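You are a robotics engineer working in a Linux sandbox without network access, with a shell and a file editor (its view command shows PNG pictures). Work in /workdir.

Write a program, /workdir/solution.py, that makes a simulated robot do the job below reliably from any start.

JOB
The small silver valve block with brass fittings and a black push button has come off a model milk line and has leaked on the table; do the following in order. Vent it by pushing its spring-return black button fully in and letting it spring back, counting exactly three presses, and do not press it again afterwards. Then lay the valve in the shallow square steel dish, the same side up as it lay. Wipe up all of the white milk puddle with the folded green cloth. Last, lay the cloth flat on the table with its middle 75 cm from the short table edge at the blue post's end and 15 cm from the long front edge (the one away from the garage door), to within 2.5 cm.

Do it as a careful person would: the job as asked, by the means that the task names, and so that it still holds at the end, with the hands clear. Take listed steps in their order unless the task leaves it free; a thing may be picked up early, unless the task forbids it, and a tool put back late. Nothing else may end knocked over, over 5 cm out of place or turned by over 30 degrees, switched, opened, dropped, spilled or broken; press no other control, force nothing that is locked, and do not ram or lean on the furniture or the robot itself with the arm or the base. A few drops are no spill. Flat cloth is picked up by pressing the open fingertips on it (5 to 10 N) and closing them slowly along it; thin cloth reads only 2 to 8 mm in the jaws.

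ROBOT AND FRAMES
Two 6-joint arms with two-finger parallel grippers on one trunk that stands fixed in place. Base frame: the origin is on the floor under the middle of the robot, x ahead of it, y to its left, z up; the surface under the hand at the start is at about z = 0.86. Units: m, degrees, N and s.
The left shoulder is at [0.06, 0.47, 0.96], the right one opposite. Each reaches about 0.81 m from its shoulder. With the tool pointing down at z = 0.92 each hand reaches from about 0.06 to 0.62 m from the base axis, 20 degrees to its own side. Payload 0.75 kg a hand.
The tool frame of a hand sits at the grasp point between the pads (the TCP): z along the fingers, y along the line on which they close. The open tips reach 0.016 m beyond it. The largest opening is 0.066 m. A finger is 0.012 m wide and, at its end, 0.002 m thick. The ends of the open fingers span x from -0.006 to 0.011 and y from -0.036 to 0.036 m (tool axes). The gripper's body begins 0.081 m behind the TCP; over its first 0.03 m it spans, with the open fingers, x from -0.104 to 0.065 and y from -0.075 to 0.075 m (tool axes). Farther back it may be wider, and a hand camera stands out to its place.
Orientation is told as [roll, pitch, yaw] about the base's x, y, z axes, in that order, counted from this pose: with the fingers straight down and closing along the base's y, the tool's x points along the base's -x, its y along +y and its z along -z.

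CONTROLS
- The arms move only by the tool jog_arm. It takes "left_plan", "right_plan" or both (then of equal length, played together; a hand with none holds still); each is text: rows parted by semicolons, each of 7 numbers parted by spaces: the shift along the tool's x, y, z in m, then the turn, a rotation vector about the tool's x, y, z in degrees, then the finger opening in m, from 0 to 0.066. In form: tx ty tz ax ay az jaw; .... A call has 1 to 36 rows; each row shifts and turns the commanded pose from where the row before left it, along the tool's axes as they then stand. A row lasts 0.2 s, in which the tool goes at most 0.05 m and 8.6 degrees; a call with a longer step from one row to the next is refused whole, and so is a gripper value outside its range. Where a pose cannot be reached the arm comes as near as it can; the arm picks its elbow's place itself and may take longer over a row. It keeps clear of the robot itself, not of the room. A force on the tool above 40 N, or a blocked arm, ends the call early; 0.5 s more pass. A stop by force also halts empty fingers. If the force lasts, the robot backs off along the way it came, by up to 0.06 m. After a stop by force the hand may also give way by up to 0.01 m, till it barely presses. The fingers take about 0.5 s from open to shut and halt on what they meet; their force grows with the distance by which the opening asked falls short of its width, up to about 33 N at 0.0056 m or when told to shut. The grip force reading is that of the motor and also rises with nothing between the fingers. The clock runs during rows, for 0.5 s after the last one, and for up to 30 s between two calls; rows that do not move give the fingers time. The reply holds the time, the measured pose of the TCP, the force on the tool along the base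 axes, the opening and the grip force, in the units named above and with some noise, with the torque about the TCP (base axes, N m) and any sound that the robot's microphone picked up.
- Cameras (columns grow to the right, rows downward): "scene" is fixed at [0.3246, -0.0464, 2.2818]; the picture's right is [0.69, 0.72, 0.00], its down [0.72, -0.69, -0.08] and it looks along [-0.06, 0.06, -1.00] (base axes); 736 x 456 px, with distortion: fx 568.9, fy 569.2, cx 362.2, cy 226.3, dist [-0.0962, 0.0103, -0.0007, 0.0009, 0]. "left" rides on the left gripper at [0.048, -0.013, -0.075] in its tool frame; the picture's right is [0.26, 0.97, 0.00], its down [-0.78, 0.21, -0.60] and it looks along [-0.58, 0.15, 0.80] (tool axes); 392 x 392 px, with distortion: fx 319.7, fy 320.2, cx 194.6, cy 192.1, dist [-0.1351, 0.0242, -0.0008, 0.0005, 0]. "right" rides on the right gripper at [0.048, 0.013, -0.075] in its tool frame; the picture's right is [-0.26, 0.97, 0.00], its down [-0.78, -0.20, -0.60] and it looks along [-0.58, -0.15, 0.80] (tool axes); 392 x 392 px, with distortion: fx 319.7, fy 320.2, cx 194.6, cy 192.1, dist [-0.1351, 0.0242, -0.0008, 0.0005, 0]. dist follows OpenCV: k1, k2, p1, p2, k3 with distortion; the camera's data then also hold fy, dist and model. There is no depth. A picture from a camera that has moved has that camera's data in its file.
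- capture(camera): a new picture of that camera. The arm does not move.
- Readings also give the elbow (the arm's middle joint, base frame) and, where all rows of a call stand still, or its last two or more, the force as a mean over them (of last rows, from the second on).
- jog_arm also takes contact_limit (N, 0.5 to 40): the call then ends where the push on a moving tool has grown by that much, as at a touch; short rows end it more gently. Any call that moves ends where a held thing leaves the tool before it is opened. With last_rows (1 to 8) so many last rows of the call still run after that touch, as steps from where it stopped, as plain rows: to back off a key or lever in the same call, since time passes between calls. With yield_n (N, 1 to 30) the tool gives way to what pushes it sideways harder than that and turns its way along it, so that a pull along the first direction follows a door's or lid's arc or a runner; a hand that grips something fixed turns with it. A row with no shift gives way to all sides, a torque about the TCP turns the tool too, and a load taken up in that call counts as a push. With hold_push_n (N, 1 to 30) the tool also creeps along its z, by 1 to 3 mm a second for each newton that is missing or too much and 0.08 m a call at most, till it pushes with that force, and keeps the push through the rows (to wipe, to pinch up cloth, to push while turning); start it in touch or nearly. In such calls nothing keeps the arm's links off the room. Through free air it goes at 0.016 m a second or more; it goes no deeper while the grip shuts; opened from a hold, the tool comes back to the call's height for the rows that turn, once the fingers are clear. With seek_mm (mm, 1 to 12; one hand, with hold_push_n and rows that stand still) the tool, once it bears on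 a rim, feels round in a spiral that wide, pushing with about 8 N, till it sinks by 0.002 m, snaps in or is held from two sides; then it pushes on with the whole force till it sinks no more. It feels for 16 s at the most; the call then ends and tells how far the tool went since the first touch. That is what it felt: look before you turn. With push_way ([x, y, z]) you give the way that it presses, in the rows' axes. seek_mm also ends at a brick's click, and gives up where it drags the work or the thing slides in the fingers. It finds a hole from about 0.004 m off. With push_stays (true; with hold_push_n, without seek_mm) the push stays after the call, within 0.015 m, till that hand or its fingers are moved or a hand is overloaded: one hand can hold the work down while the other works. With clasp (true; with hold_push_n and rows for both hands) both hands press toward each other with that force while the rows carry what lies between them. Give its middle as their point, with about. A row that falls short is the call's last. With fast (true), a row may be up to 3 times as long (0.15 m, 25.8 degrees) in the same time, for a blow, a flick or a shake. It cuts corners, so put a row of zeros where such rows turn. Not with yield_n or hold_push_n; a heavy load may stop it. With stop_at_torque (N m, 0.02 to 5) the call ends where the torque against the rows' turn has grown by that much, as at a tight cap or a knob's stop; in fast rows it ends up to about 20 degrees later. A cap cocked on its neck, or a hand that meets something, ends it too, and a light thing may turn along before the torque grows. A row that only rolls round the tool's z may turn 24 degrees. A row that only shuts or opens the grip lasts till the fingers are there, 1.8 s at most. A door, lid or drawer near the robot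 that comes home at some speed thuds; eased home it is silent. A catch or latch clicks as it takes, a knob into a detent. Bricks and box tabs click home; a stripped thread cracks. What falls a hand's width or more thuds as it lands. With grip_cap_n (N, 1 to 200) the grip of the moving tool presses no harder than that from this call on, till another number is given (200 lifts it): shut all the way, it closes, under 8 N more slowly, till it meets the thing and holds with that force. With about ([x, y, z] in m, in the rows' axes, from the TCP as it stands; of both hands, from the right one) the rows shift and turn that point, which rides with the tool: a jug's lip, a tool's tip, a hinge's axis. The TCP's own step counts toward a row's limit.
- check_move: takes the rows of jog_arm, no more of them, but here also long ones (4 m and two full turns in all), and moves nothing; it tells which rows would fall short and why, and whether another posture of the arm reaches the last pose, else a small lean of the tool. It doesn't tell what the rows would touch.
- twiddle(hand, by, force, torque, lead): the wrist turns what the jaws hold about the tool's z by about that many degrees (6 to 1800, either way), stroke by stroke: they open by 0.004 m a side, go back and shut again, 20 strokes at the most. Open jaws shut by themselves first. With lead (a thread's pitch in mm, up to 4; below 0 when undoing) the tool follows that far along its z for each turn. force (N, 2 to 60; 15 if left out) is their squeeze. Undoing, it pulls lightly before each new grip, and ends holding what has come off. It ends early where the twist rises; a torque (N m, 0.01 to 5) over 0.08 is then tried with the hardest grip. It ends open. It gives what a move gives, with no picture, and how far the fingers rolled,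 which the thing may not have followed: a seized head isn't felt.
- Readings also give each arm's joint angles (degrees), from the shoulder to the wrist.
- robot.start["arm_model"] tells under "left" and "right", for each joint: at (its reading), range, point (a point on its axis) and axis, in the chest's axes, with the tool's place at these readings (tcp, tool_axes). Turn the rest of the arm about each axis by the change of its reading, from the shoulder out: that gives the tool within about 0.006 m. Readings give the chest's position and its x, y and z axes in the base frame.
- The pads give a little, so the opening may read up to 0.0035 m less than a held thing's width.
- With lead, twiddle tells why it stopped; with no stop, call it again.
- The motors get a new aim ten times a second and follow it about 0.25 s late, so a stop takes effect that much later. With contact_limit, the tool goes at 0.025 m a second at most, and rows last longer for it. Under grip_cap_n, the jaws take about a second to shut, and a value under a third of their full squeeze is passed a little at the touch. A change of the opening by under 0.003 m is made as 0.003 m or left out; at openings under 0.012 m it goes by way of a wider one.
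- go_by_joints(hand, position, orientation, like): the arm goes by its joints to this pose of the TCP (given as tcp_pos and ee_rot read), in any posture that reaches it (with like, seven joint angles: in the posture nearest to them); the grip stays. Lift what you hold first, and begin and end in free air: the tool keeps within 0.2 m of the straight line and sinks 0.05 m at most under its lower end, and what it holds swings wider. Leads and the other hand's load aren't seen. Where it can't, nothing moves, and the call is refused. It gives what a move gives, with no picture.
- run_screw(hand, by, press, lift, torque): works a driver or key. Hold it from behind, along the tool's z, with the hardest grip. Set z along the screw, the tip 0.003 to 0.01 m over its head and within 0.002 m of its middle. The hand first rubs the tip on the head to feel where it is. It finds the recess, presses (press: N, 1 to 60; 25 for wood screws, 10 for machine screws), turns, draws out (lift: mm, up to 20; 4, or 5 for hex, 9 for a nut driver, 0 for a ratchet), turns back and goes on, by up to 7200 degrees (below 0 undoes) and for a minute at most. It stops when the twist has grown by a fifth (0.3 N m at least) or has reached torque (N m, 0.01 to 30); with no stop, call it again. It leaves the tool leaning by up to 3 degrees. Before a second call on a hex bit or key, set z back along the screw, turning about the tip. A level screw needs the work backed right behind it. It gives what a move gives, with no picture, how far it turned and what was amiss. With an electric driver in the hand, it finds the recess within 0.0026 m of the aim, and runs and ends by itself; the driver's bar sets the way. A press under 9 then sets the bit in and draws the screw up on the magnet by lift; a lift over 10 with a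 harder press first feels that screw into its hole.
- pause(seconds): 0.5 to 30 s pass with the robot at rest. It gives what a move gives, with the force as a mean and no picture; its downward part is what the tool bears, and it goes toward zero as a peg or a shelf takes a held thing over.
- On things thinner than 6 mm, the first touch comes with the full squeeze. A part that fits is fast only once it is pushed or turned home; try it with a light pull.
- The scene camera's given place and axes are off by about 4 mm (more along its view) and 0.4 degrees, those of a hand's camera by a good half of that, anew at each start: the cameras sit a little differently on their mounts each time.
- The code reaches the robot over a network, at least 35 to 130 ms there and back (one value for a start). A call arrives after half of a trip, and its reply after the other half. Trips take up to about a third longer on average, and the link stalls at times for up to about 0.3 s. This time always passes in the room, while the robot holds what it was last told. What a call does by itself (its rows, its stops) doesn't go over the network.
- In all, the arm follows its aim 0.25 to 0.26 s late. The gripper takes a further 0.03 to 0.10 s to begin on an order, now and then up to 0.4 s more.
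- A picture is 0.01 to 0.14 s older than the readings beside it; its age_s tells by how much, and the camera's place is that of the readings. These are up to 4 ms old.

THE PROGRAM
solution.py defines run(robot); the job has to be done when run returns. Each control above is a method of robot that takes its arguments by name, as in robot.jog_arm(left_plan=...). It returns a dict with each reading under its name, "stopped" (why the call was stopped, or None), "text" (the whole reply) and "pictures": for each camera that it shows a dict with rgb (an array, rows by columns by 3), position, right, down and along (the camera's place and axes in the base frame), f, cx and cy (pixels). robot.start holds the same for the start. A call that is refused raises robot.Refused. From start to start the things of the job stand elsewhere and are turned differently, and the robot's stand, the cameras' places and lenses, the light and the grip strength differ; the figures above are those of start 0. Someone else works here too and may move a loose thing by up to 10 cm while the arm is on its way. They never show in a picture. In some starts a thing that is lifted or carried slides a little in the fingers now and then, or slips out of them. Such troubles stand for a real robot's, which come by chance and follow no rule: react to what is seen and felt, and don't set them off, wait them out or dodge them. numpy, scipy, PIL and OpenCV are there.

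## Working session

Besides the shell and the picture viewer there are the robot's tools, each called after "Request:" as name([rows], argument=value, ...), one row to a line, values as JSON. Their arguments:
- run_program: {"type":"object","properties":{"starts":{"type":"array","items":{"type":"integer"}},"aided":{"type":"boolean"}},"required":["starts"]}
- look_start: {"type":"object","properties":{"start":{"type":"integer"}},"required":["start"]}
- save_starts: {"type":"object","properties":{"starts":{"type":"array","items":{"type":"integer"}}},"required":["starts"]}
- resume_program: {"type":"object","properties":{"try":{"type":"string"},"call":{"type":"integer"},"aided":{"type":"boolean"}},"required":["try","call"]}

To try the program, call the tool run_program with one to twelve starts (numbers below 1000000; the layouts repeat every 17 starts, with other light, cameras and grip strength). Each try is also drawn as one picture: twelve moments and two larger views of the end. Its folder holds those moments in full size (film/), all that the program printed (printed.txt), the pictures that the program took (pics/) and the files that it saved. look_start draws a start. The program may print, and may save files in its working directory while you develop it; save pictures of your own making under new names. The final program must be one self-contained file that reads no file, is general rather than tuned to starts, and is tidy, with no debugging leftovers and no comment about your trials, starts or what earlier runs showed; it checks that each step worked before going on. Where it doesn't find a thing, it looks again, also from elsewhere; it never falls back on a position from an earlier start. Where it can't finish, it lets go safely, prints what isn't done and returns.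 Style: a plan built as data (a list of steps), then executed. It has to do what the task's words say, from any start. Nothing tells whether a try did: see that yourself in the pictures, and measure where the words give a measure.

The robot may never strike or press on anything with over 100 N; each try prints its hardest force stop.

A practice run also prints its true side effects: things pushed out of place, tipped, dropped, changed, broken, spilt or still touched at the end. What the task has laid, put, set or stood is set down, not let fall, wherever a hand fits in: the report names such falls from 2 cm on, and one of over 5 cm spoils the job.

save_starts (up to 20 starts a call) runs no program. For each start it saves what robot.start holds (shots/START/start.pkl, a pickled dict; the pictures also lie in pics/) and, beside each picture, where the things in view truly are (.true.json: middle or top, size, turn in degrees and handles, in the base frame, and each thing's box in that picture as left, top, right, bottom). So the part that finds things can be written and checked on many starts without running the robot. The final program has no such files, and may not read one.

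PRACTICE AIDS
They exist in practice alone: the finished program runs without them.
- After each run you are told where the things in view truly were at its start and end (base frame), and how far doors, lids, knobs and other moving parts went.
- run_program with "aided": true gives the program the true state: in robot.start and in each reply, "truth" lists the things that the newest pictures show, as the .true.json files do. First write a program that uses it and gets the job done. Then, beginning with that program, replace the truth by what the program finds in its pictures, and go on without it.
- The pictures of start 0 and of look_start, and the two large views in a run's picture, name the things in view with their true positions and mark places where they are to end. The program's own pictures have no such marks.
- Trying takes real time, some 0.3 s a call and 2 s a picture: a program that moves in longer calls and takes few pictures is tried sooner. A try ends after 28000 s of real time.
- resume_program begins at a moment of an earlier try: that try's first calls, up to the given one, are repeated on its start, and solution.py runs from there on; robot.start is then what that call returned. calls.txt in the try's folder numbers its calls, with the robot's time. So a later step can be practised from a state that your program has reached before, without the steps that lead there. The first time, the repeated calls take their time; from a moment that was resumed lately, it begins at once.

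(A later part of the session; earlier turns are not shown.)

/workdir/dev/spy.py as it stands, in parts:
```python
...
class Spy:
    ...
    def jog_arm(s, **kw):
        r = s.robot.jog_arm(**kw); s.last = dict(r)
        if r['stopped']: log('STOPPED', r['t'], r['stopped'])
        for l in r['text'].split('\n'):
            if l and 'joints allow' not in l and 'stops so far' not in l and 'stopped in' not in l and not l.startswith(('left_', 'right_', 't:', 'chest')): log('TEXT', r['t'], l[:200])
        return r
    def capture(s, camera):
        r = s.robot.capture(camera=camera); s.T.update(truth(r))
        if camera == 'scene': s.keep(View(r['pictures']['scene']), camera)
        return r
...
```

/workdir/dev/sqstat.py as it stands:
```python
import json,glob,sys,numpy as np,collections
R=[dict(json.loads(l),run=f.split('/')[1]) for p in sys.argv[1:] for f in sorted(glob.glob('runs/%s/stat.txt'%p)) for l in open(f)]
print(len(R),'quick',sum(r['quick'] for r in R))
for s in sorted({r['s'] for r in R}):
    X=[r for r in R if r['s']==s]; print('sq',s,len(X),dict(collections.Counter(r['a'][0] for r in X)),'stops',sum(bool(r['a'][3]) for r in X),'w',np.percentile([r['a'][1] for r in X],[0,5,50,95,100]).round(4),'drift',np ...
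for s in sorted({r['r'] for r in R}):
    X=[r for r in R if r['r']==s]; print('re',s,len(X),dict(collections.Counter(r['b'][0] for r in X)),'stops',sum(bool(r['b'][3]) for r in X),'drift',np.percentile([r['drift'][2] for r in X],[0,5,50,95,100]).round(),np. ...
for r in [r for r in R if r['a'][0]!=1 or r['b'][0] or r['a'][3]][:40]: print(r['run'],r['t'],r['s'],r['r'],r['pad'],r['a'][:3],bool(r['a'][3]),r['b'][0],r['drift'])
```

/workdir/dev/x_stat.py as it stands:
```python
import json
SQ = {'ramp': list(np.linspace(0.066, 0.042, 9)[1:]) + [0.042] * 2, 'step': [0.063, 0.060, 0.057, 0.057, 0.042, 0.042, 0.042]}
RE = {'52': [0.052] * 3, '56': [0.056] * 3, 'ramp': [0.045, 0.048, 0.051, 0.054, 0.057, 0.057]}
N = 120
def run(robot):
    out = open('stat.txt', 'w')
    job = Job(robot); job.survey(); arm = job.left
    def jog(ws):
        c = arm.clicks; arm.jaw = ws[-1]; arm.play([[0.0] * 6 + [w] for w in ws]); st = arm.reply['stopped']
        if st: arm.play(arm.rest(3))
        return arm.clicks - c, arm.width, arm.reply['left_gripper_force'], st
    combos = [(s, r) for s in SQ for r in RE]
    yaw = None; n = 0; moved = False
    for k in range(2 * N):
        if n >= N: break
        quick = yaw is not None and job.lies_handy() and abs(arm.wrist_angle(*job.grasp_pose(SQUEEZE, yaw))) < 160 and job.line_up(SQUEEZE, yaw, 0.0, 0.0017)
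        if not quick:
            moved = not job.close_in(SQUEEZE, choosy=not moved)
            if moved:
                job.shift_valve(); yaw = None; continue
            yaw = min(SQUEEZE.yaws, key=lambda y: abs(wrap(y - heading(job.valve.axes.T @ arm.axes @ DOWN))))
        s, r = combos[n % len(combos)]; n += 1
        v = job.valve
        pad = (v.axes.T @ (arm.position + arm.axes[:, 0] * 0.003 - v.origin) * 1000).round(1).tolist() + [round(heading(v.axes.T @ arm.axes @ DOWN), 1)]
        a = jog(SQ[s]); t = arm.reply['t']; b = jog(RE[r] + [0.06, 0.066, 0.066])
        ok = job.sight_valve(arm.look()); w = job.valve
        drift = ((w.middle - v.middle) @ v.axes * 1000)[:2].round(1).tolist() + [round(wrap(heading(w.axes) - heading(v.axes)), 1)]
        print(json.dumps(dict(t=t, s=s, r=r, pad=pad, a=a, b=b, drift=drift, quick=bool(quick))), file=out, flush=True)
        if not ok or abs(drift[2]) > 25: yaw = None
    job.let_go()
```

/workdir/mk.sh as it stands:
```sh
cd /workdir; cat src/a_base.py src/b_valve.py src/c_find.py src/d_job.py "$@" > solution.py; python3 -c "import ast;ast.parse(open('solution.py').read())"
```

Request:
run_program(starts=[0,104,13], aided=true)

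```text
start 0: the program ran to its end; ended at 1308 s after 940 calls; force stops 0; side effects: folded cloth was laid on the spill, not wiped over it; picture: runs/044_start0/film.png
truly, at the start (base frame, m): black valve button middle [0.335, 0.151, 0.876], slid to -0.0 (shut 0.0, open 0.004); push-button air valve middle [0.299, 0.153, 0.874], turned 96.0 degrees; weigh dish top [0.375, 0.425, 0.864], turned -12.0 degrees; folded cleaning cloth middle [0.31, -0.215, 0.87], turned -33.0 degrees; table front strip top [0.325, -0.12, 0.86], turned -90.0 degrees; square weighing dish middle [0.375, 0.425, 0.866], turned -12.0 degrees; steel spur gear middle [0.525, -0.255, 0.874], turned -90.0 degrees; set-screw shaft collar middle [0.5, -0.33, 0.867], turned -90.0 degrees; bearing inner ring middle [0.621, 0.313, 0.892], turned to 0.0 degrees (shut 0.0, open 360.0); scrubbing brush middle [0.615, -0.265, 0.877], turned -8.0 degrees; black pillow block bearing middle [0.623, 0.313, 0.893], turned -90.0 degrees
truly, at the end (base frame, m): black valve button middle [0.322, 0.203, 0.876], slid to -0.0 (shut 0.0, open 0.004); push-button air valve middle [0.323, 0.167, 0.874], turned -171.0 degrees; weigh dish top [0.375, 0.425, 0.864], turned -12.0 degrees; folded cleaning cloth middle [0.31, -0.215, 0.87], turned -33.0 degrees; table front strip top [0.325, -0.12, 0.86], turned -90.0 degrees; square weighing dish middle [0.375, 0.425, 0.866], turned -12.0 degrees; bearing inner ring middle [0.621, 0.313, 0.892], turned to 0.0 degrees (shut 0.0, open 360.0); black pillow block bearing middle [0.623, 0.313, 0.893], turned -90.0 degrees; dark v-belt sheave middle [0.604, 0.452, 0.872], turned -90.0 degrees
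truly, parts that move: black valve button slides from 0 (shut) to 4 (open) mm: -0 at the start, -0 to 4 on the way, -0 at the end; bearing inner ring turns from 0 (shut) to 360 (open) degrees: 0 at the start, 0 to 0 on the way, 0 at the end

start 104: the program ran to its end; ended at 1298 s after 937 calls; force stops 0; side effects: folded cloth was laid on the spill, not wiped over it; picture: runs/044_start104/film.png
truly, at the start (base frame, m): black valve button middle [0.356, 0.156, 0.876], slid to -0.0 (shut 0.0, open 0.004); push-button air valve middle [0.386, 0.138, 0.874], turned -114.0 degrees; weigh dish top [0.349, 0.378, 0.864], turned 97.0 degrees; folded cleaning cloth middle [0.272, -0.272, 0.87], turned -49.0 degrees; table front strip top [0.325, -0.17, 0.86], turned -90.0 degrees; square weighing dish middle [0.349, 0.378, 0.866], turned 97.0 degrees; steel spur gear middle [0.525, -0.305, 0.874], turned -90.0 degrees; bearing inner ring middle [0.621, 0.263, 0.892], turned to 0.0 degrees (shut 0.0, open 360.0); black pillow block bearing middle [0.623, 0.263, 0.893], turned -90.0 degrees; set-screw shaft collar middle [0.5, -0.38, 0.867], turned -90.0 degrees; scrubbing brush middle [0.615, -0.315, 0.877], turned -8.0 degrees; dark v-belt sheave middle [0.604, 0.402, 0.872], turned -90.0 degrees; stainless tank lid middle [0.75, -0.032, 0.891], turned -90.0 degrees; polished stepped shaft middle [0.672, 0.377, 0.873], turned -90.0 degrees; push-type grease gun middle [0.622, -0.405, 0.879], turned 2.0 degrees
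truly, at the end (base frame, m): black valve button middle [0.317, 0.208, 0.876], slid to -0.0 (shut 0.0, open 0.004); push-button air valve middle [0.348, 0.19, 0.874], turned -112.0 degrees; weigh dish top [0.349, 0.378, 0.864], turned 97.0 degrees; folded cleaning cloth middle [0.272, -0.272, 0.87], turned -49.0 degrees; table front strip top [0.325, -0.17, 0.86], turned -90.0 degrees; square weighing dish middle [0.349, 0.378, 0.866], turned 97.0 degrees; bearing inner ring middle [0.621, 0.263, 0.892], turned to 0.0 degrees (shut 0.0, open 360.0); black pillow block bearing middle [0.623, 0.263, 0.893], turned -90.0 degrees; dark v-belt sheave middle [0.604, 0.402, 0.872], turned -90.0 degrees; polished stepped shaft middle [0.672, 0.377, 0.873], turned -90.0 degrees; corroded stub shaft middle [0.765, 0.189, 0.874], turned -90.0 degrees
truly, parts that move: black valve button slides from 0 (shut) to 4 (open) mm: -0 at the start, -0 to 4 on the way, -0 at the end; bearing inner ring turns from 0 (shut) to 360 (open) degrees: 0 at the start, 0 to 0 on the way, 0 at the end; short puller jaw turns from -4 (shut) to 45 (open) degrees: -0 at the start, -0 to -0 on the way, -0 at the end; long puller jaw turns from -4 (shut) to 45 (open) degrees: -0 at the start, -0 to -0 on the way, -0 at the end

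start 13: the program ran to its end; ended at 1527 s after 1151 calls; force stops 0; side effects: folded cloth was laid on the spill, not wiped over it; picture: runs/044_start13/film.png
truly, at the start (base frame, m): black valve button middle [0.321, -0.004, 0.876], slid to -0.0 (shut 0.0, open 0.004); push-button air valve middle [0.291, 0.015, 0.874], turned 66.0 degrees; weigh dish top [0.407, 0.222, 0.864], turned -128.0 degrees; folded cleaning cloth middle [0.321, -0.206, 0.87], turned -61.0 degrees; table front strip top [0.375, -0.17, 0.86], turned -90.0 degrees; square weighing dish middle [0.407, 0.222, 0.866], turned -128.0 degrees; steel spur gear middle [0.575, -0.305, 0.874], turned -90.0 degrees; set-screw shaft collar middle [0.55, -0.38, 0.867], turned -90.0 degrees; bearing inner ring middle [0.671, 0.263, 0.892], turned to 0.0 degrees (shut 0.0, open 360.0); black pillow block bearing middle [0.673, 0.263, 0.893], turned -90.0 degrees; scrubbing brush middle [0.665, -0.315, 0.877], turned -8.0 degrees; dark v-belt sheave middle [0.654, 0.402, 0.872], turned -90.0 degrees
truly, at the end (base frame, m): black valve button middle [0.309, -0.007, 0.876], slid to -0.0 (shut 0.0, open 0.004); push-button air valve middle [0.301, 0.028, 0.874], turned 20.0 degrees; weigh dish top [0.407, 0.222, 0.864], turned -128.0 degrees; folded cleaning cloth middle [0.321, -0.206, 0.87], turned -61.0 degrees; table front strip top [0.375, -0.17, 0.86], turned -90.0 degrees; square weighing dish middle [0.407, 0.222, 0.866], turned -128.0 degrees; steel spur gear middle [0.575, -0.305, 0.874], turned -90.0 degrees; bearing inner ring middle [0.671, 0.263, 0.892], turned to 0.0 degrees (shut 0.0, open 360.0); black pillow block bearing middle [0.673, 0.263,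 0.893], turned -90.0 degrees
truly, parts that move: black valve button slides from 0 (shut) to 4 (open) mm: -0 at the start, -0 to 4 on the way, -0 at the end; bearing inner ring turns from 0 (shut) to 360 (open) degrees: 0 at the start, 0 to 0 on the way, 0 at the end
```

```bash
cd /workdir; python3 dev/sqstat.py '044_*'
```

```text
360 quick 322
sq ramp 180 {1: 179, 2: 1} stops 0 w [0.0472 0.0482 0.0488 0.0502 0.0507] drift [-30. -15. -12.  -9.  -6.]
sq step 180 {1: 180} stops 0 w [0.0422 0.0479 0.0492 0.0505 0.0512] drift [-22. -15. -11.  -8.   0.]
re 52 120 {0: 120} stops 0 drift [-30. -15. -12. -10.  -7.] [ 5.  7. 10.]
re 56 120 {0: 120} stops 0 drift [-15. -13. -10.  -8.  -6.] [6. 8. 9.]
re ramp 120 {0: 118, 1: 2} stops 0 drift [-22. -19. -13. -10.   0.] [5. 7. 8.]
044_start0 526.0 step ramp [39.7, 21.8, 8.2, 71.4] [1, 0.0502, 32.3] False 1 [-4.4, -2.0, -12.1]
044_start0 888.4 step ramp [40.9, 20.5, 7.9, 70.8] [1, 0.0512, 31.2] False 1 [-3.5, -1.0, -10.3]
044_start13 544.4 ramp ramp [40.8, 22.9, 8.1, -108.7] [2, 0.0472, 31.2] False 0 [-6.2, -1.0, -18.7]
```

```bash
cd /workdir && cat > dev/x_probe.py <<'EOF'


def run(robot):
    import collections
    def jog(ws):
        r = robot.jog_arm(left_plan="; ".join("0 0 0 0 0 0 %.6f" % w for w in ws))
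        return sum(l.count('click') for l in r['text'].split('\n') if 'heard' in l), r['left_gripper_width'], r['t'], r['stopped']
    print(jog([0.063, 0.06, 0.057, 0.057, 0.042, 0.042, 0.042]))
    out = collections.defaultdict(list)
    up, down = [0.045, 0.048, 0.051, 0.054, 0.054], [0.051, 0.048, 0.045, 0.042, 0.042]
    for k in range(100):
        for name, rows in (('ramp', (up + down) * 3), ('step', ([0.054] * 4 + [0.042] * 4) * 3)):
            c, w, t, st = jog(rows)
            out[name].append('s' if st else c)
            if st: c, w, t, st = jog([0.042] * 3)
        if k % 5 == 0: print(w, end=' ')
        if w < 0.043: break
    for name in out: print(name, ''.join(map(str, out[name])))
EOF
sh mk.sh dev/x_probe.py
```

```text
(no output)
```

Request:
resume_program(try="035_start0", call=61)

```text
start 0: the program ran to its end; ended at 102 s after 3 calls; force stops 0; side effects: folded cloth was laid on the spill, not wiped over it; picture: runs/045_start0/film.png
truly, at the start (base frame, m): black valve button middle [0.335, 0.151, 0.876], slid to -0.0 (shut 0.0, open 0.004); push-button air valve middle [0.299, 0.153, 0.874], turned 96.0 degrees; weigh dish top [0.375, 0.425, 0.864], turned -12.0 degrees; folded cleaning cloth middle [0.31, -0.215, 0.87], turned -33.0 degrees; table front strip top [0.325, -0.12, 0.86], turned -90.0 degrees; square weighing dish middle [0.375, 0.425, 0.866], turned -12.0 degrees; steel spur gear middle [0.525, -0.255, 0.874], turned -90.0 degrees; set-screw shaft collar middle [0.5, -0.33, 0.867], turned -90.0 degrees; bearing inner ring middle [0.621, 0.313, 0.892], turned to 0.0 degrees (shut 0.0, open 360.0); scrubbing brush middle [0.615, -0.265, 0.877], turned -8.0 degrees; black pillow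 block bearing middle [0.623, 0.313, 0.893], turned -90.0 degrees
truly, at the end (base frame, m): black valve button middle [0.324, 0.13, 0.876], slid to -0.0 (shut 0.0, open 0.004); push-button air valve middle [0.294, 0.149, 0.874], turned 67.0 degrees; weigh dish top [0.375, 0.425, 0.864], turned -12.0 degrees; folded cleaning cloth middle [0.31, -0.215, 0.87], turned -33.0 degrees; table front strip top [0.325, -0.12, 0.86], turned -90.0 degrees; square weighing dish middle [0.375, 0.425, 0.866], turned -12.0 degrees; bearing inner ring middle [0.621, 0.313, 0.892], turned to 0.0 degrees (shut 0.0, open 360.0); black pillow block bearing middle [0.623, 0.313, 0.893], turned -90.0 degrees; dark v-belt sheave middle [0.604, 0.452, 0.872], turned -90.0 degrees; polished stepped shaft middle [0.672, 0.427, 0.873], turned -90.0 degrees
truly, parts that move: black valve button slides from 0 (shut) to 4 (open) mm: -0 at the start, -0 to 4 on the way, -0 at the end; bearing inner ring turns from 0 (shut) to 360 (open) degrees: 0 at the start, 0 to 0 on the way, 0 at the end
(1, 0.0486, 88.3, None)
0.0418 ramp 1
step 0
```

```bash
cd /workdir && cat runs/036*/printed.txt | cut -c1-300 | head; python3 - <<'EOF'
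s=open('dev/x_stat.py').read()
s=s.replace("SQ = {'ramp': list(np.linspace(0.066, 0.042, 9)[1:]) + [0.042] * 2, 'step': [0.063, 0.060, 0.057, 0.057, 0.042, 0.042, 0.042]}","SQ = {'own': [0.042] * 3}")
s=s.replace("RE = {'52': [0.052] * 3, '56': [0.056] * 3, 'ramp': [0.045, 0.048, 0.051, 0.054, 0.057, 0.057]}","RE = {'57': [0.057] * 3, '66': [0.066] * 3}")
s=s.replace("a = jog(SQ[s]); t = arm.reply['t']; b = jog(RE[r] + [0.06, 0.066, 0.066])","c = jog([0.063, 0.06, 0.057, 0.057, 0.057]); a = jog(SQ[s]); a = (a[0] + 10 * c[0],) + a[1:]; t = arm.reply['t']; b = jog(RE[r] + ([0.057, 0.057, 0.06, 0.063, 0.066] if r == '57' else []))")
open('dev/x_stat.py','w').write(s)
EOF
sh mk.sh dev/x_stat.py
```

```text
(1, 0.05, 89.1)
0.0418 ramp 0
step 0
```

Request:
run_program(starts=[0,104,13,7,15,5], aided=true)

```text
start 0: the program ran to its end; ended at 1446 s after 1159 calls; force stops 1, the hardest at 40 N; side effects: folded cloth was laid on the spill, not wiped over it; picture: runs/046_start0/film.png
truly, at the start (base frame, m): black valve button middle [0.335, 0.151, 0.876], slid to -0.0 (shut 0.0, open 0.004); push-button air valve middle [0.299, 0.153, 0.874], turned 96.0 degrees; weigh dish top [0.375, 0.425, 0.864], turned -12.0 degrees; folded cleaning cloth middle [0.31, -0.215, 0.87], turned -33.0 degrees; table front strip top [0.325, -0.12, 0.86], turned -90.0 degrees; square weighing dish middle [0.375, 0.425, 0.866], turned -12.0 degrees; steel spur gear middle [0.525, -0.255, 0.874], turned -90.0 degrees; set-screw shaft collar middle [0.5, -0.33, 0.867], turned -90.0 degrees; bearing inner ring middle [0.621, 0.313, 0.892], turned to 0.0 degrees (shut 0.0, open 360.0); scrubbing brush middle [0.615, -0.265, 0.877], turned -8.0 degrees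; black pillow block bearing middle [0.623, 0.313, 0.893], turned -90.0 degrees
truly, at the end (base frame, m): black valve button middle [0.3, 0.239, 0.876], slid to -0.0 (shut 0.0, open 0.004); push-button air valve middle [0.278, 0.211, 0.874], turned 151.0 degrees; weigh dish top [0.375, 0.425, 0.864], turned -12.0 degrees; folded cleaning cloth middle [0.31, -0.215, 0.87], turned -33.0 degrees; table front strip top [0.325, -0.12, 0.86], turned -90.0 degrees; square weighing dish middle [0.375, 0.425, 0.866], turned -12.0 degrees; bearing inner ring middle [0.621, 0.313, 0.892], turned to 0.0 degrees (shut 0.0, open 360.0); black pillow block bearing middle [0.623, 0.313, 0.893], turned -90.0 degrees; dark v-belt sheave middle [0.604, 0.452, 0.872], turned -90.0 degrees; polished stepped shaft middle [0.672, 0.427, 0.873], turned -90.0 degrees
truly, parts that move: black valve button slides from 0 (shut) to 4 (open) mm: -0 at the start, -0 to 4 on the way, -0 at the end; bearing inner ring turns from 0 (shut) to 360 (open) degrees: 0 at the start, 0 to 0 on the way, 0 at the end; long puller jaw turns from -4 (shut) to 45 (open) degrees: -0 at the start, -0 to -0 on the way, -0 at the end; short puller jaw turns from -4 (shut) to 45 (open) degrees: -0 at the start, -0 to -0 on the way, -0 at the end

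start 104: the program ran to its end; ended at 1311 s after 1069 calls; force stops 1, the hardest at 40 N; side effects: folded cloth was laid on the spill, not wiped over it; picture: runs/046_start104/film.png
truly, at the start (base frame, m): black valve button middle [0.356, 0.156, 0.876], slid to -0.0 (shut 0.0, open 0.004); push-button air valve middle [0.386, 0.138, 0.874], turned -114.0 degrees; weigh dish top [0.349, 0.378, 0.864], turned 97.0 degrees; folded cleaning cloth middle [0.272, -0.272, 0.87], turned -49.0 degrees; table front strip top [0.325, -0.17, 0.86], turned -90.0 degrees; square weighing dish middle [0.349, 0.378, 0.866], turned 97.0 degrees; steel spur gear middle [0.525, -0.305, 0.874], turned -90.0 degrees; bearing inner ring middle [0.621, 0.263, 0.892], turned to 0.0 degrees (shut 0.0, open 360.0); black pillow block bearing middle [0.623, 0.263, 0.893], turned -90.0 degrees; set-screw shaft collar middle [0.5, -0.38, 0.867], turned -90.0 degrees; scrubbing brush middle [0.615, -0.315, 0.877], turned -8.0 degrees; dark v-belt sheave middle [0.604, 0.402, 0.872], turned -90.0 degrees; stainless tank lid middle [0.75, -0.032, 0.891], turned -90.0 degrees; polished stepped shaft middle [0.672, 0.377, 0.873], turned -90.0 degrees; push-type grease gun middle [0.622, -0.405, 0.879], turned 2.0 degrees
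truly, at the end (base frame, m): black valve button middle [0.324, 0.13, 0.876], slid to -0.0 (shut 0.0, open 0.004); push-button air valve middle [0.343, 0.1, 0.874], turned -140.0 degrees; weigh dish top [0.349, 0.378, 0.864], turned 97.0 degrees; folded cleaning cloth middle [0.272, -0.272, 0.87], turned -49.0 degrees; table front strip top [0.325, -0.17, 0.86], turned -90.0 degrees; square weighing dish middle [0.349, 0.378, 0.866], turned 97.0 degrees; bearing inner ring middle [0.621, 0.263, 0.892], turned to 0.0 degrees (shut 0.0, open 360.0); black pillow block bearing middle [0.623, 0.263, 0.893], turned -90.0 degrees; dark v-belt sheave middle [0.604, 0.402, 0.872], turned -90.0 degrees
truly, parts that move: black valve button slides from 0 (shut) to 4 (open) mm: -0 at the start, -0 to 4 on the way, -0 at the end; bearing inner ring turns from 0 (shut) to 360 (open) degrees: 0 at the start, 0 to 0 on the way, 0 at the end; short puller jaw turns from -4 (shut) to 45 (open) degrees: -0 at the start, -0 to -0 on the way, -0 at the end; long puller jaw turns from -4 (shut) to 45 (open) degrees: -0 at the start, -0 to -0 on the way, -0 at the end

start 13: the program ran to its end; ended at 1827 s after 1508 calls; force stops 0; side effects: folded cloth was laid on the spill, not wiped over it; picture: runs/046_start13/film.png
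truly, at the start (base frame, m): black valve button middle [0.321, -0.004, 0.876], slid to -0.0 (shut 0.0, open 0.004); push-button air valve middle [0.291, 0.015, 0.874], turned 66.0 degrees; weigh dish top [0.407, 0.222, 0.864], turned -128.0 degrees; folded cleaning cloth middle [0.321, -0.206, 0.87], turned -61.0 degrees; table front strip top [0.375, -0.17, 0.86], turned -90.0 degrees; square weighing dish middle [0.407, 0.222, 0.866], turned -128.0 degrees; steel spur gear middle [0.575, -0.305, 0.874], turned -90.0 degrees; set-screw shaft collar middle [0.55, -0.38, 0.867], turned -90.0 degrees; bearing inner ring middle [0.671, 0.263, 0.892], turned to 0.0 degrees (shut 0.0, open 360.0); black pillow block bearing middle [0.673, 0.263, 0.893], turned -90.0 degrees; scrubbing brush middle [0.665, -0.315, 0.877], turned -8.0 degrees; dark v-belt sheave middle [0.654, 0.402, 0.872], turned -90.0 degrees
truly, at the end (base frame, m): black valve button middle [0.321, 0.08, 0.876], slid to -0.0 (shut 0.0, open 0.004); push-button air valve middle [0.336, 0.048, 0.874], turned -148.0 degrees; weigh dish top [0.407, 0.222, 0.864], turned -128.0 degrees; folded cleaning cloth middle [0.321, -0.206, 0.87], turned -61.0 degrees; table front strip top [0.375, -0.17, 0.86], turned -90.0 degrees; square weighing dish middle [0.407, 0.222, 0.866], turned -128.0 degrees; bearing inner ring middle [0.671, 0.263, 0.892], turned to 0.0 degrees (shut 0.0, open 360.0); black pillow block bearing middle [0.673, 0.263, 0.893], turned -90.0 degrees; steel spur gear middle [0.575, -0.305, 0.874], turned -90.0 degrees
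truly, parts that move: black valve button slides from 0 (shut) to 4 (open) mm: -0 at the start, -0 to 4 on the way, -0 at the end; bearing inner ring turns from 0 (shut) to 360 (open) degrees: 0 at the start, 0 to 0 on the way, 0 at the end

start 7: the program ran to its end; ended at 1232 s after 977 calls; force stops 0; side effects: folded cloth was laid on the spill, not wiped over it; picture: runs/046_start7/film.png
truly, at the start (base frame, m): black valve button middle [0.267, -0.009, 0.876], slid to -0.0 (shut 0.0, open 0.004); push-button air valve middle [0.259, 0.026, 0.874], turned 20.0 degrees; weigh dish top [0.366, 0.203, 0.864], turned -46.0 degrees; folded cleaning cloth middle [0.348, -0.308, 0.87], turned -167.0 degrees; table front strip top [0.325, -0.22, 0.86], turned -90.0 degrees; square weighing dish middle [0.366, 0.203, 0.866], turned -46.0 degrees; steel spur gear middle [0.525, -0.355, 0.874], turned -90.0 degrees; set-screw shaft collar middle [0.5, -0.43, 0.867], turned -90.0 degrees; bearing inner ring middle [0.621, 0.213, 0.892], turned to 0.0 degrees (shut 0.0, open 360.0); black pillow block bearing middle [0.623, 0.213, 0.893], turned -90.0 degrees; scrubbing brush middle [0.615, -0.365, 0.877], turned -8.0 degrees; tin with rust-guard oil middle [0.515, -0.545, 0.882], turned -90.0 degrees; push-type grease gun middle [0.622, -0.455, 0.879], turned 2.0 degrees; dark v-belt sheave middle [0.604, 0.352, 0.872], turned -90.0 degrees; polished stepped shaft middle [0.672, 0.327, 0.873], turned -90.0 degrees
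truly, at the end (base frame, m): black valve button middle [0.306, 0.018, 0.876], slid to -0.0 (shut 0.0, open 0.004); push-button air valve middle [0.28, -0.007, 0.874], turned 142.0 degrees; weigh dish top [0.366, 0.203, 0.864], turned -46.0 degrees; folded cleaning cloth middle [0.348, -0.308, 0.87], turned -167.0 degrees; table front strip top [0.325, -0.22, 0.86], turned -90.0 degrees; square weighing dish middle [0.366, 0.203, 0.866], turned -46.0 degrees; bearing inner ring middle [0.621, 0.213, 0.892], turned to 0.0 degrees (shut 0.0, open 360.0); black pillow block bearing middle [0.623, 0.213, 0.893], turned -90.0 degrees; steel spur gear middle [0.525, -0.355, 0.874], turned -90.0 degrees
truly, parts that move: black valve button slides from 0 (shut) to 4 (open) mm: -0 at the start, -0 to 4 on the way, -0 at the end; bearing inner ring turns from 0 (shut) to 360 (open) degrees: 0 at the start, 0 to 0 on the way, 0 at the end

start 15: the program ran to its end; ended at 1327 s after 1139 calls; force stops 0; side effects: folded cloth was laid on the spill, not wiped over it; picture: runs/046_start15/film.png
truly, at the start (base frame, m): black valve button middle [0.388, 0.064, 0.876], slid to -0.0 (shut 0.0, open 0.004); push-button air valve middle [0.424, 0.058, 0.874], turned -92.0 degrees; weigh dish top [0.272, 0.247, 0.864], turned 4.0 degrees; folded cleaning cloth middle [0.317, -0.254, 0.87], turned 80.0 degrees; table front strip top [0.325, -0.22, 0.86], turned -90.0 degrees; square weighing dish middle [0.272, 0.247, 0.866], turned 4.0 degrees; steel spur gear middle [0.525, -0.355, 0.874], turned -90.0 degrees; set-screw shaft collar middle [0.5, -0.43, 0.867], turned -90.0 degrees; bearing inner ring middle [0.621, 0.213, 0.892],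 turned to 0.0 degrees (shut 0.0, open 360.0); scrubbing brush middle [0.615, -0.365, 0.877], turned -8.0 degrees; black pillow block bearing middle [0.623, 0.213, 0.893], turned -90.0 degrees; dark v-belt sheave middle [0.605, 0.352, 0.872], turned -90.0 degrees; push-type grease gun middle [0.621, -0.455, 0.879], turned 2.0 degrees; polished stepped shaft middle [0.672, 0.327, 0.873], turned -90.0 degrees; stainless tank lid middle [0.75, -0.082, 0.891], turned -90.0 degrees
truly, at the end (base frame, m): black valve button middle [0.345, 0.07, 0.876], slid to -0.0 (shut 0.0, open 0.004); push-button air valve middle [0.342, 0.035, 0.874], turned -178.0 degrees; folded cleaning cloth middle [0.317, -0.254, 0.87], turned 80.0 degrees; table front strip top [0.325, -0.22, 0.86], turned -90.0 degrees; square weighing dish middle [0.272, 0.247, 0.866], turned 4.0 degrees; bearing inner ring middle [0.621, 0.213, 0.892], turned to 0.0 degrees (shut 0.0, open 360.0); black pillow block bearing middle [0.623, 0.213, 0.893], turned -90.0 degrees; dark v-belt sheave middle [0.605, 0.352, 0.872], turned -90.0 degrees; brass terminal plate middle [0.769, 0.029, 0.894], turned -90.0 degrees
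truly, parts that move: black valve button slides from 0 (shut) to 4 (open) mm: -0 at the start, -0 to 4 on the way, -0 at the end; bearing inner ring turns from 0 (shut) to 360 (open) degrees: 0 at the start, 0 to 0 on the way, 0 at the end; short puller jaw turns from -4 (shut) to 45 (open) degrees: -0 at the start, -0 to -0 on the way, -0 at the end; long puller jaw turns from -4 (shut) to 45 (open) degrees: -0 at the start, -0 to -0 on the way, -0 at the end

start 5: the program ran to its end; ended at 1364 s after 1111 calls; force stops 0; side effects: folded cloth was laid on the spill, not wiped over it; picture: runs/046_start5/film.png
truly, at the start (base frame, m): black valve button middle [0.43, 0.096, 0.876], slid to -0.0 (shut 0.0, open 0.004); push-button air valve middle [0.404, 0.121, 0.874], turned 54.0 degrees; weigh dish top [0.277, 0.357, 0.864], turned -87.0 degrees; folded cleaning cloth middle [0.289, -0.296, 0.87], turned 76.0 degrees; table front strip top [0.325, -0.17, 0.86], turned -90.0 degrees; square weighing dish middle [0.277, 0.357, 0.866], turned -87.0 degrees; bearing inner ring middle [0.621, 0.263, 0.892], turned to 0.0 degrees (shut 0.0, open 360.0); black pillow block bearing middle [0.623, 0.263, 0.893], turned -90.0 degrees; steel spur gear middle [0.525, -0.305, 0.874], turned -90.0 degrees; dark v-belt sheave middle [0.605, 0.402, 0.872], turned -90.0 degrees; set-screw shaft collar middle [0.5, -0.38, 0.867], turned -90.0 degrees
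truly, at the end (base frame, m): black valve button middle [0.377, 0.153, 0.876], slid to -0.0 (shut 0.0, open 0.004); push-button air valve middle [0.372, 0.117, 0.874], turned -179.0 degrees; weigh dish top [0.277, 0.357, 0.864], turned -87.0 degrees; folded cleaning cloth middle [0.289, -0.296, 0.87], turned 76.0 degrees; table front strip top [0.325, -0.17, 0.86], turned -90.0 degrees; square weighing dish middle [0.277, 0.357, 0.866], turned -87.0 degrees; stainless tank lid middle [0.75, -0.032, 0.891], turned -90.0 degrees
truly, parts that move: black valve button slides from 0 (shut) to 4 (open) mm: -0 at the start, -0 to 4 on the way, -0 at the end; bearing inner ring turns from 0 (shut) to 360 (open) degrees: 0 at the start, 0 to 0 on the way, 0 at the end; short puller jaw turns from -4 (shut) to 45 (open) degrees: -0 at the start, -0 to -0 on the way, -0 at the end; long puller jaw turns from -4 (shut) to 45 (open) degrees: -0 at the start, -0 to -0 on the way, -0 at the end
```

```bash
cd /workdir; python3 dev/sqstat.py '046_*'
```

```text
720 quick 646
sq own 720 {1: 716, 11: 4} stops 2 w [0.0419 0.0481 0.0495 0.0506 0.0512] drift [-40. -12.  -9.  -7.  -4.]
re 57 360 {0: 360} stops 0 drift [-40. -12.  -9.  -7.  -4.] [ 6.  8. 15.]
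re 66 360 {0: 360} stops 0 drift [-14. -11.  -8.  -6.  -5.] [ 7.  9. 10.]
046_start0 1417.5 own 57 [41.8, 23.0, 7.3, -108.7] [1, 0.0486, 32.4] True 0 [-5.9, 2.5, -9.6]
046_start104 1017.3 own 66 [42.3, 22.0, 9.7, -109.1] [1, 0.0488, 32.1] True 0 [-6.1, 1.0, -9.2]
046_start5 232.3 own 57 [40.1, 22.3, 8.8, 71.2] [11, 0.0491, 19.7] False 0 [-6.2, 0.9, -9.6]
046_start5 624.2 own 57 [40.4, 22.6, 6.1, -109.3] [11, 0.0488, 19.3] False 0 [-8.2, 1.0, -11.7]
046_start5 1114.1 own 57 [40.5, 20.6, 8.8, -109.6] [11, 0.0497, 19.3] False 0 [-6.4, 0.5, -9.7]
046_start7 55.2 own 66 [40.7, 21.9, 8.1, -110.6] [11, 0.0481, 29.3] False 0 [-8.6, 2.7, -14.3]
```

```bash
cd /workdir && grep -n -B4 -A2 " 55.2 s" runs/046_start7/calls.txt; grep -B3 " 232.3 s" runs/046_start5/calls.txt; grep -h "stopped" runs/046_*/stat.txt | cut -c1-330; cat > dev/x_cap.py <<'EOF'


def run(robot):
    def heard(r): return sum(l.count('click') for l in r['text'].split('\n') if 'heard' in l)
    def tr():
        t = robot.capture(camera='left')['truth']
        if isinstance(t, dict): t = t.get('things', t)
        return [(x['centre'], x.get('yaw'), x.get('tilt'), x.get('now')) for x in t if 'valve' in x['name']]
    r = robot.start
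    print(heard(r), r['t'], r['left_gripper_width'], r['left_gripper_force'], r['stopped'], tr())
EOF
sh mk.sh dev/x_cap.py
```

```text
31-31 50.8 s jog_arm
32-32 51.8 s jog_arm
33-33 51.8 s capture
34-34 53.9 s jog_arm
35:35 55.2 s jog_arm
36-36 57.4 s jog_arm
37-37 57.5 s capture
183 228.3 s jog_arm
184 228.4 s capture
185 230.9 s jog_arm
186 232.3 s jog_arm
{"t": 1417.5, "s": "own", "r": "57", "pad": [41.8, 23.0, 7.3, -108.7], "a": [1, 0.0486, 32.4, "stopped in row 1 (left hand): the force on the tool passed its limit at 40 N (the readings are from after the stop); the commanded pose is now the measured one"], "b": [0, 0.0656, 0.1, null], "drift": [-5.9, 2.5, -9.6], "quick": true}
{"t": 1017.3, "s": "own", "r": "66", "pad": [42.3, 22.0, 9.7, -109.1], "a": [1, 0.0488, 32.1, "stopped in row 1 (left hand): the force on the tool passed its limit at 40 N (the readings are from after the stop); the commanded pose is now the measured one"], "b": [0, 0.0657, 0.1, null], "drift": [-6.1, 1.0, -9.2], "quick": true}
```

Request:
resume_program(try="046_start7", call=34, aided=true)

```text
start 7: the program ran to its end; ended at 54 s after 1 calls; force stops 0; side effects: folded cloth was laid on the spill, not wiped over it; picture: runs/047_start7/film.png
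truly, at the start (base frame, m): black valve button middle [0.267, -0.009, 0.876], slid to -0.0 (shut 0.0, open 0.004); push-button air valve middle [0.259, 0.026, 0.874], turned 20.0 degrees; weigh dish top [0.366, 0.203, 0.864], turned -46.0 degrees; folded cleaning cloth middle [0.348, -0.308, 0.87], turned -167.0 degrees; table front strip top [0.325, -0.22, 0.86], turned -90.0 degrees; square weighing dish middle [0.366, 0.203, 0.866], turned -46.0 degrees; steel spur gear middle [0.525, -0.355, 0.874], turned -90.0 degrees; set-screw shaft collar middle [0.5, -0.43, 0.867], turned -90.0 degrees; bearing inner ring middle [0.621, 0.213, 0.892], turned to 0.0 degrees (shut 0.0, open 360.0); black pillow block bearing middle [0.623, 0.213, 0.893], turned -90.0 degrees; scrubbing brush middle [0.615, -0.365, 0.877], turned -8.0 degrees; tin with rust-guard oil middle [0.515, -0.545, 0.882], turned -90.0 degrees; push-type grease gun middle [0.622, -0.455, 0.879], turned 2.0 degrees; dark v-belt sheave middle [0.604, 0.352, 0.872], turned -90.0 degrees; polished stepped shaft middle [0.672, 0.327, 0.873], turned -90.0 degrees
truly, at the end (base frame, m): black valve button middle [0.256, -0.001, 0.876], slid to -0.0 (shut 0.0, open 0.004); push-button air valve middle [0.258, 0.034, 0.874], turned 6.0 degrees; weigh dish top [0.366, 0.203, 0.864], turned -46.0 degrees; folded cleaning cloth middle [0.348, -0.308, 0.87], turned -167.0 degrees; table front strip top [0.325, -0.22, 0.86], turned -90.0 degrees; square weighing dish middle [0.366, 0.203, 0.866], turned -46.0 degrees; bearing inner ring middle [0.621, 0.213, 0.892], turned to 0.0 degrees (shut 0.0, open 360.0); black pillow block bearing middle [0.623, 0.213, 0.893], turned -90.0 degrees
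truly, parts that move: black valve button slides from 0 (shut) to 4 (open) mm: -0 at the start, -0 to 4 on the way, -0 at the end; bearing inner ring turns from 0 (shut) to 360 (open) degrees: 0 at the start, 0 to 0 on the way, 0 at the end
1 53.9 0.0568 0.1 None [([0.256, -0.001, 0.876], None, None, -0.0), ([0.258, 0.034, 0.874], 6.0, 0, None)]
```

```bash
cd /workdir && ls runs/047_start7/pics; ls runs/046_start7/pics | head -20; cat >> dev/x_cap.py <<'EOF'
    for w in (0.063, 0.06, 0.057, 0.054, 0.051, 0.048, 0.042):
        r = robot.jog_arm(left_plan="0 0 0 0 0 0 %f;0 0 0 0 0 0 %f" % (w, w))
        print(w, heard(r), r['t'], r['left_gripper_width'], r['left_gripper_force'], r['stopped'], tr())
EOF
sh mk.sh dev/x_cap.py
```

```text
044_left.json
044_left.png
000_left.json
000_left.png
000_right.json
000_right.png
000_scene.json
000_scene.png
009_scene.json
009_scene.png
017_left.json
017_left.png
020_left.json
020_left.png
024_left.json
024_left.png
029_left.json
029_left.png
034_left.json
034_left.png
041_left.json
041_left.png
```

Request:
resume_program(try="046_start7", call=33, aided=true)

```text
start 7: the program ran to its end; ended at 64 s after 15 calls; force stops 0; side effects: air valve is still touched; air valve button is still touched; folded cloth was laid on the spill, not wiped over it; picture: runs/048_start7/film.png
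truly, at the start (base frame, m): black valve button middle [0.267, -0.009, 0.876], slid to -0.0 (shut 0.0, open 0.004); push-button air valve middle [0.259, 0.026, 0.874], turned 20.0 degrees; weigh dish top [0.366, 0.203, 0.864], turned -46.0 degrees; folded cleaning cloth middle [0.348, -0.308, 0.87], turned -167.0 degrees; table front strip top [0.325, -0.22, 0.86], turned -90.0 degrees; square weighing dish middle [0.366, 0.203, 0.866], turned -46.0 degrees; steel spur gear middle [0.525, -0.355, 0.874], turned -90.0 degrees; set-screw shaft collar middle [0.5, -0.43, 0.867], turned -90.0 degrees; bearing inner ring middle [0.621, 0.213, 0.892], turned to 0.0 degrees (shut 0.0, open 360.0); black pillow block bearing middle [0.623, 0.213, 0.893], turned -90.0 degrees; scrubbing brush middle [0.615, -0.365, 0.877], turned -8.0 degrees; tin with rust-guard oil middle [0.515, -0.545, 0.882], turned -90.0 degrees; push-type grease gun middle [0.622, -0.455, 0.879], turned 2.0 degrees; dark v-belt sheave middle [0.604, 0.352, 0.872], turned -90.0 degrees; polished stepped shaft middle [0.672, 0.327, 0.873], turned -90.0 degrees
truly, at the end (base frame, m): black valve button middle [0.258, -0.001, 0.876], slid to 0.004 (shut 0.0, open 0.004); push-button air valve middle [0.259, 0.03, 0.874], turned 8.0 degrees; weigh dish top [0.366, 0.203, 0.864], turned -46.0 degrees; folded cleaning cloth middle [0.348, -0.308, 0.87], turned -167.0 degrees; table front strip top [0.325, -0.22, 0.86], turned -90.0 degrees; square weighing dish middle [0.366, 0.203, 0.866], turned -46.0 degrees; bearing inner ring middle [0.621, 0.213, 0.892], turned to 0.0 degrees (shut 0.0, open 360.0); black pillow block bearing middle [0.623, 0.213, 0.893], turned -90.0 degrees
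truly, parts that move: black valve button slides from 0 (shut) to 4 (open) mm: -0 at the start, -0 to 4 on the way, 4 at the end; bearing inner ring turns from 0 (shut) to 360 (open) degrees: 0 at the start, 0 to 0 on the way, 0 at the end
0 51.8 0.0657 0.1 None [([0.26, -0.005, 0.876], None, None, -0.0), ([0.256, 0.031, 0.874], 14.0, 0, None)]
0.063 0 52.8 0.0627 0.0 None [([0.26, -0.005, 0.876], None, None, -0.0), ([0.256, 0.031, 0.874], 14.0, 0, None)]
0.06 0 53.9 0.0597 0.0 None [([0.26, -0.005, 0.876], None, None, -0.0), ([0.256, 0.031, 0.874], 14.0, 0, None)]
0.057 0 54.9 0.0572 1.8 None [([0.259, -0.005, 0.876], None, None, -0.0), ([0.256, 0.03, 0.874], 13.0, 0, None)]
0.054 0 56.1 0.0524 6.7 None [([0.258, -0.002, 0.876], None, None, 0.0014), ([0.259, 0.032, 0.874], 7.0, 0, None)]
0.051 0 57.1 0.0521 8.1 None [([0.258, -0.002, 0.876], None, None, 0.0017), ([0.259, 0.031, 0.874], 7.0, 0, None)]
0.048 0 62.9 0.0521 7.1 None [([0.258, -0.002, 0.876], None, None, 0.0018), ([0.259, 0.031, 0.874], 7.0, 0, None)]
0.042 1 64.1 0.0492 29.7 None [([0.258, -0.001, 0.876], None, None, 0.004), ([0.259, 0.03, 0.874], 8.0, 0, None)]
```

```bash
cd /workdir && python3 - <<'EOF'
s=open('dev/x_stat.py').read()
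s=s.replace("SQ = {'own': [0.042] * 3}","SQ = {'d42': [0.042] * 3, 'd0': [0.0] * 3}")
s=s.replace("RE = {'57': [0.057] * 3, '66': [0.066] * 3}","RE = {'66': [0.066] * 3}")
s=s.replace("c = jog([0.063, 0.06, 0.057, 0.057, 0.057]); a = jog(SQ[s]); a = (a[0] + 10 * c[0],) + a[1:];","a = jog(SQ[s]);")
s=s.replace("N = 120","N = 200")
open('dev/x_stat.py','w').write(s)
EOF
sh mk.sh dev/x_stat.py
```

```text
(no output)
```

Request:
run_program(starts=[0,104,7,5], aided=true)

```text
start 0: the program ran to its end; ended at 1694 s after 1524 calls; force stops 1, the hardest at 40 N; side effects: folded cloth was laid on the spill, not wiped over it; picture: runs/049_start0/film.png
truly, at the start (base frame, m): black valve button middle [0.335, 0.151, 0.876], slid to -0.0 (shut 0.0, open 0.004); push-button air valve middle [0.299, 0.153, 0.874], turned 96.0 degrees; weigh dish top [0.375, 0.425, 0.864], turned -12.0 degrees; folded cleaning cloth middle [0.31, -0.215, 0.87], turned -33.0 degrees; table front strip top [0.325, -0.12, 0.86], turned -90.0 degrees; square weighing dish middle [0.375, 0.425, 0.866], turned -12.0 degrees; steel spur gear middle [0.525, -0.255, 0.874], turned -90.0 degrees; set-screw shaft collar middle [0.5, -0.33, 0.867], turned -90.0 degrees; bearing inner ring middle [0.621, 0.313, 0.892], turned to 0.0 degrees (shut 0.0, open 360.0); scrubbing brush middle [0.615, -0.265, 0.877], turned -8.0 degrees; black pillow block bearing middle [0.623, 0.313, 0.893], turned -90.0 degrees
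truly, at the end (base frame, m): black valve button middle [0.333, 0.093, 0.876], slid to -0.0 (shut 0.0, open 0.004); push-button air valve middle [0.319, 0.125, 0.874], turned 31.0 degrees; weigh dish top [0.375, 0.425, 0.864], turned -12.0 degrees; folded cleaning cloth middle [0.31, -0.215, 0.87], turned -33.0 degrees; table front strip top [0.325, -0.12, 0.86], turned -90.0 degrees; square weighing dish middle [0.375, 0.425, 0.866], turned -12.0 degrees; bearing inner ring middle [0.621, 0.313, 0.892], turned to 0.0 degrees (shut 0.0, open 360.0); black pillow block bearing middle [0.623, 0.313, 0.893], turned -90.0 degrees; steel spur gear middle [0.525, -0.255, 0.874], turned -90.0 degrees; stainless tank lid middle [0.75, 0.018, 0.891], turned -90.0 degrees; brass terminal plate middle [0.769, 0.13, 0.894], turned -90.0 degrees; dark v-belt sheave middle [0.604, 0.452, 0.872], turned -90.0 degrees; corroded stub shaft middle [0.765, 0.239, 0.874], turned -90.0 degrees
truly, parts that move: black valve button slides from 0 (shut) to 4 (open) mm: -0 at the start, -0 to 4 on the way, -0 at the end; bearing inner ring turns from 0 (shut) to 360 (open) degrees: 0 at the start, 0 to 0 on the way, 0 at the end

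start 104: the program ran to its end; ended at 1743 s after 1553 calls; force stops 0; side effects: folded cloth was laid on the spill, not wiped over it; picture: runs/049_start104/film.png
truly, at the start (base frame, m): black valve button middle [0.356, 0.156, 0.876], slid to -0.0 (shut 0.0, open 0.004); push-button air valve middle [0.386, 0.138, 0.874], turned -114.0 degrees; weigh dish top [0.349, 0.378, 0.864], turned 97.0 degrees; folded cleaning cloth middle [0.272, -0.272, 0.87], turned -49.0 degrees; table front strip top [0.325, -0.17, 0.86], turned -90.0 degrees; square weighing dish middle [0.349, 0.378, 0.866], turned 97.0 degrees; steel spur gear middle [0.525, -0.305, 0.874], turned -90.0 degrees; bearing inner ring middle [0.621, 0.263, 0.892], turned to 0.0 degrees (shut 0.0, open 360.0); black pillow block bearing middle [0.623, 0.263, 0.893], turned -90.0 degrees; set-screw shaft collar middle [0.5, -0.38, 0.867], turned -90.0 degrees; scrubbing brush middle [0.615, -0.315, 0.877], turned -8.0 degrees; dark v-belt sheave middle [0.604, 0.402, 0.872], turned -90.0 degrees; stainless tank lid middle [0.75, -0.032, 0.891], turned -90.0 degrees; polished stepped shaft middle [0.672, 0.377, 0.873], turned -90.0 degrees; push-type grease gun middle [0.622, -0.405, 0.879], turned 2.0 degrees
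truly, at the end (base frame, m): black valve button middle [0.393, 0.09, 0.876], slid to -0.0 (shut 0.0, open 0.004); push-button air valve middle [0.362, 0.073, 0.874], turned 127.0 degrees; weigh dish top [0.349, 0.378, 0.864], turned 97.0 degrees; folded cleaning cloth middle [0.272, -0.272, 0.87], turned -49.0 degrees; table front strip top [0.325, -0.17, 0.86], turned -90.0 degrees; square weighing dish middle [0.349, 0.378, 0.866], turned 97.0 degrees; bearing inner ring middle [0.621, 0.263, 0.892], turned to 0.0 degrees (shut 0.0, open 360.0); black pillow block bearing middle [0.623, 0.263, 0.893], turned -90.0 degrees; dark v-belt sheave middle [0.604, 0.402, 0.872], turned -90.0 degrees; brass terminal plate middle [0.769, 0.08, 0.894], turned -90.0 degrees; stainless tank lid middle [0.75, -0.032, 0.891], turned -90.0 degrees; corroded stub shaft middle [0.765, 0.189, 0.874], turned -90.0 degrees; polished stepped shaft middle [0.672, 0.377, 0.873], turned -90.0 degrees; steel spur gear middle [0.525, -0.305, 0.874], turned -90.0 degrees; flanged bronze bush middle [0.812, 0.066, 0.896], turned -82.0 degrees
truly, parts that move: black valve button slides from 0 (shut) to 4 (open) mm: -0 at the start, -0 to 4 on the way, -0 at the end; bearing inner ring turns from 0 (shut) to 360 (open) degrees: 0 at the start, 0 to 0 on the way, 0 at the end; short puller jaw turns from -4 (shut) to 45 (open) degrees: -0 at the start, -0 to -0 on the way, -0 at the end; long puller jaw turns from -4 (shut) to 45 (open) degrees: -0 at the start, -0 to -0 on the way, -0 at the end

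start 7: the program ran to its end; ended at 1832 s after 1572 calls; force stops 1, the hardest at 40 N; side effects: folded cloth was laid on the spill, not wiped over it; picture: runs/049_start7/film.png
truly, at the start (base frame, m): black valve button middle [0.267, -0.009, 0.876], slid to -0.0 (shut 0.0, open 0.004); push-button air valve middle [0.259, 0.026, 0.874], turned 20.0 degrees; weigh dish top [0.366, 0.203, 0.864], turned -46.0 degrees; folded cleaning cloth middle [0.348, -0.308, 0.87], turned -167.0 degrees; table front strip top [0.325, -0.22, 0.86], turned -90.0 degrees; square weighing dish middle [0.366, 0.203, 0.866], turned -46.0 degrees; steel spur gear middle [0.525, -0.355, 0.874], turned -90.0 degrees; set-screw shaft collar middle [0.5, -0.43, 0.867], turned -90.0 degrees; bearing inner ring middle [0.621, 0.213, 0.892], turned to 0.0 degrees (shut 0.0, open 360.0); black pillow block bearing middle [0.623, 0.213, 0.893], turned -90.0 degrees; scrubbing brush middle [0.615, -0.365, 0.877], turned -8.0 degrees; tin with rust-guard oil middle [0.515, -0.545, 0.882], turned -90.0 degrees; push-type grease gun middle [0.622, -0.455, 0.879], turned 2.0 degrees; dark v-belt sheave middle [0.604, 0.352, 0.872], turned -90.0 degrees; polished stepped shaft middle [0.672, 0.327, 0.873], turned -90.0 degrees
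truly, at the end (base frame, m): black valve button middle [0.297, -0.044, 0.876], slid to -0.0 (shut 0.0, open 0.004); push-button air valve middle [0.261, -0.04, 0.874], turned 92.0 degrees; weigh dish top [0.366, 0.203, 0.864], turned -46.0 degrees; folded cleaning cloth middle [0.348, -0.308, 0.87], turned -167.0 degrees; table front strip top [0.325, -0.22, 0.86], turned -90.0 degrees; square weighing dish middle [0.366, 0.203, 0.866], turned -46.0 degrees; steel spur gear middle [0.525, -0.355, 0.874], turned -90.0 degrees; bearing inner ring middle [0.621, 0.213, 0.892], turned to 0.0 degrees (shut 0.0, open 360.0); black pillow block bearing middle [0.623, 0.213, 0.893], turned -90.0 degrees
truly, parts that move: black valve button slides from 0 (shut) to 4 (open) mm: -0 at the start, -0 to 4 on the way, -0 at the end; bearing inner ring turns from 0 (shut) to 360 (open) degrees: 0 at the start, 0 to 0 on the way, 0 at the end; long puller jaw turns from -4 (shut) to 45 (open) degrees: -0 at the start, -0 to -0 on the way, -0 at the end; short puller jaw turns from -4 (shut) to 45 (open) degrees: -0 at the start, -0 to -0 on the way, -0 at the end

start 5: the program ran to its end; ended at 1836 s after 1633 calls; force stops 0; side effects: folded cloth was laid on the spill, not wiped over it; picture: runs/049_start5/film.png
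truly, at the start (base frame, m): black valve button middle [0.43, 0.096, 0.876], slid to -0.0 (shut 0.0, open 0.004); push-button air valve middle [0.404, 0.121, 0.874], turned 54.0 degrees; weigh dish top [0.277, 0.357, 0.864], turned -87.0 degrees; folded cleaning cloth middle [0.289, -0.296, 0.87], turned 76.0 degrees; table front strip top [0.325, -0.17, 0.86], turned -90.0 degrees; square weighing dish middle [0.277, 0.357, 0.866], turned -87.0 degrees; bearing inner ring middle [0.621, 0.263, 0.892], turned to 0.0 degrees (shut 0.0, open 360.0); black pillow block bearing middle [0.623, 0.263, 0.893], turned -90.0 degrees; steel spur gear middle [0.525, -0.305, 0.874], turned -90.0 degrees; dark v-belt sheave middle [0.605, 0.402, 0.872], turned -90.0 degrees; set-screw shaft collar middle [0.5, -0.38, 0.867], turned -90.0 degrees
truly, at the end (base frame, m): black valve button middle [0.304, 0.177, 0.876], slid to -0.0 (shut 0.0, open 0.004); push-button air valve middle [0.338, 0.189, 0.874], turned -62.0 degrees; weigh dish top [0.277, 0.357, 0.864], turned -87.0 degrees; folded cleaning cloth middle [0.289, -0.296, 0.87], turned 76.0 degrees; table front strip top [0.325, -0.17, 0.86], turned -90.0 degrees; square weighing dish middle [0.277, 0.357, 0.866], turned -87.0 degrees
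truly, parts that move: black valve button slides from 0 (shut) to 4 (open) mm: -0 at the start, -0 to 4 on the way, -0 at the end; bearing inner ring turns from 0 (shut) to 360 (open) degrees: 0 at the start, 0 to 0 on the way, 0 at the end; short puller jaw turns from -4 (shut) to 45 (open) degrees: -0 at the start, -0 to -0 on the way, -0 at the end; long puller jaw turns from -4 (shut) to 45 (open) degrees: -0 at the start, -0 to -0 on the way, -0 at the end
```

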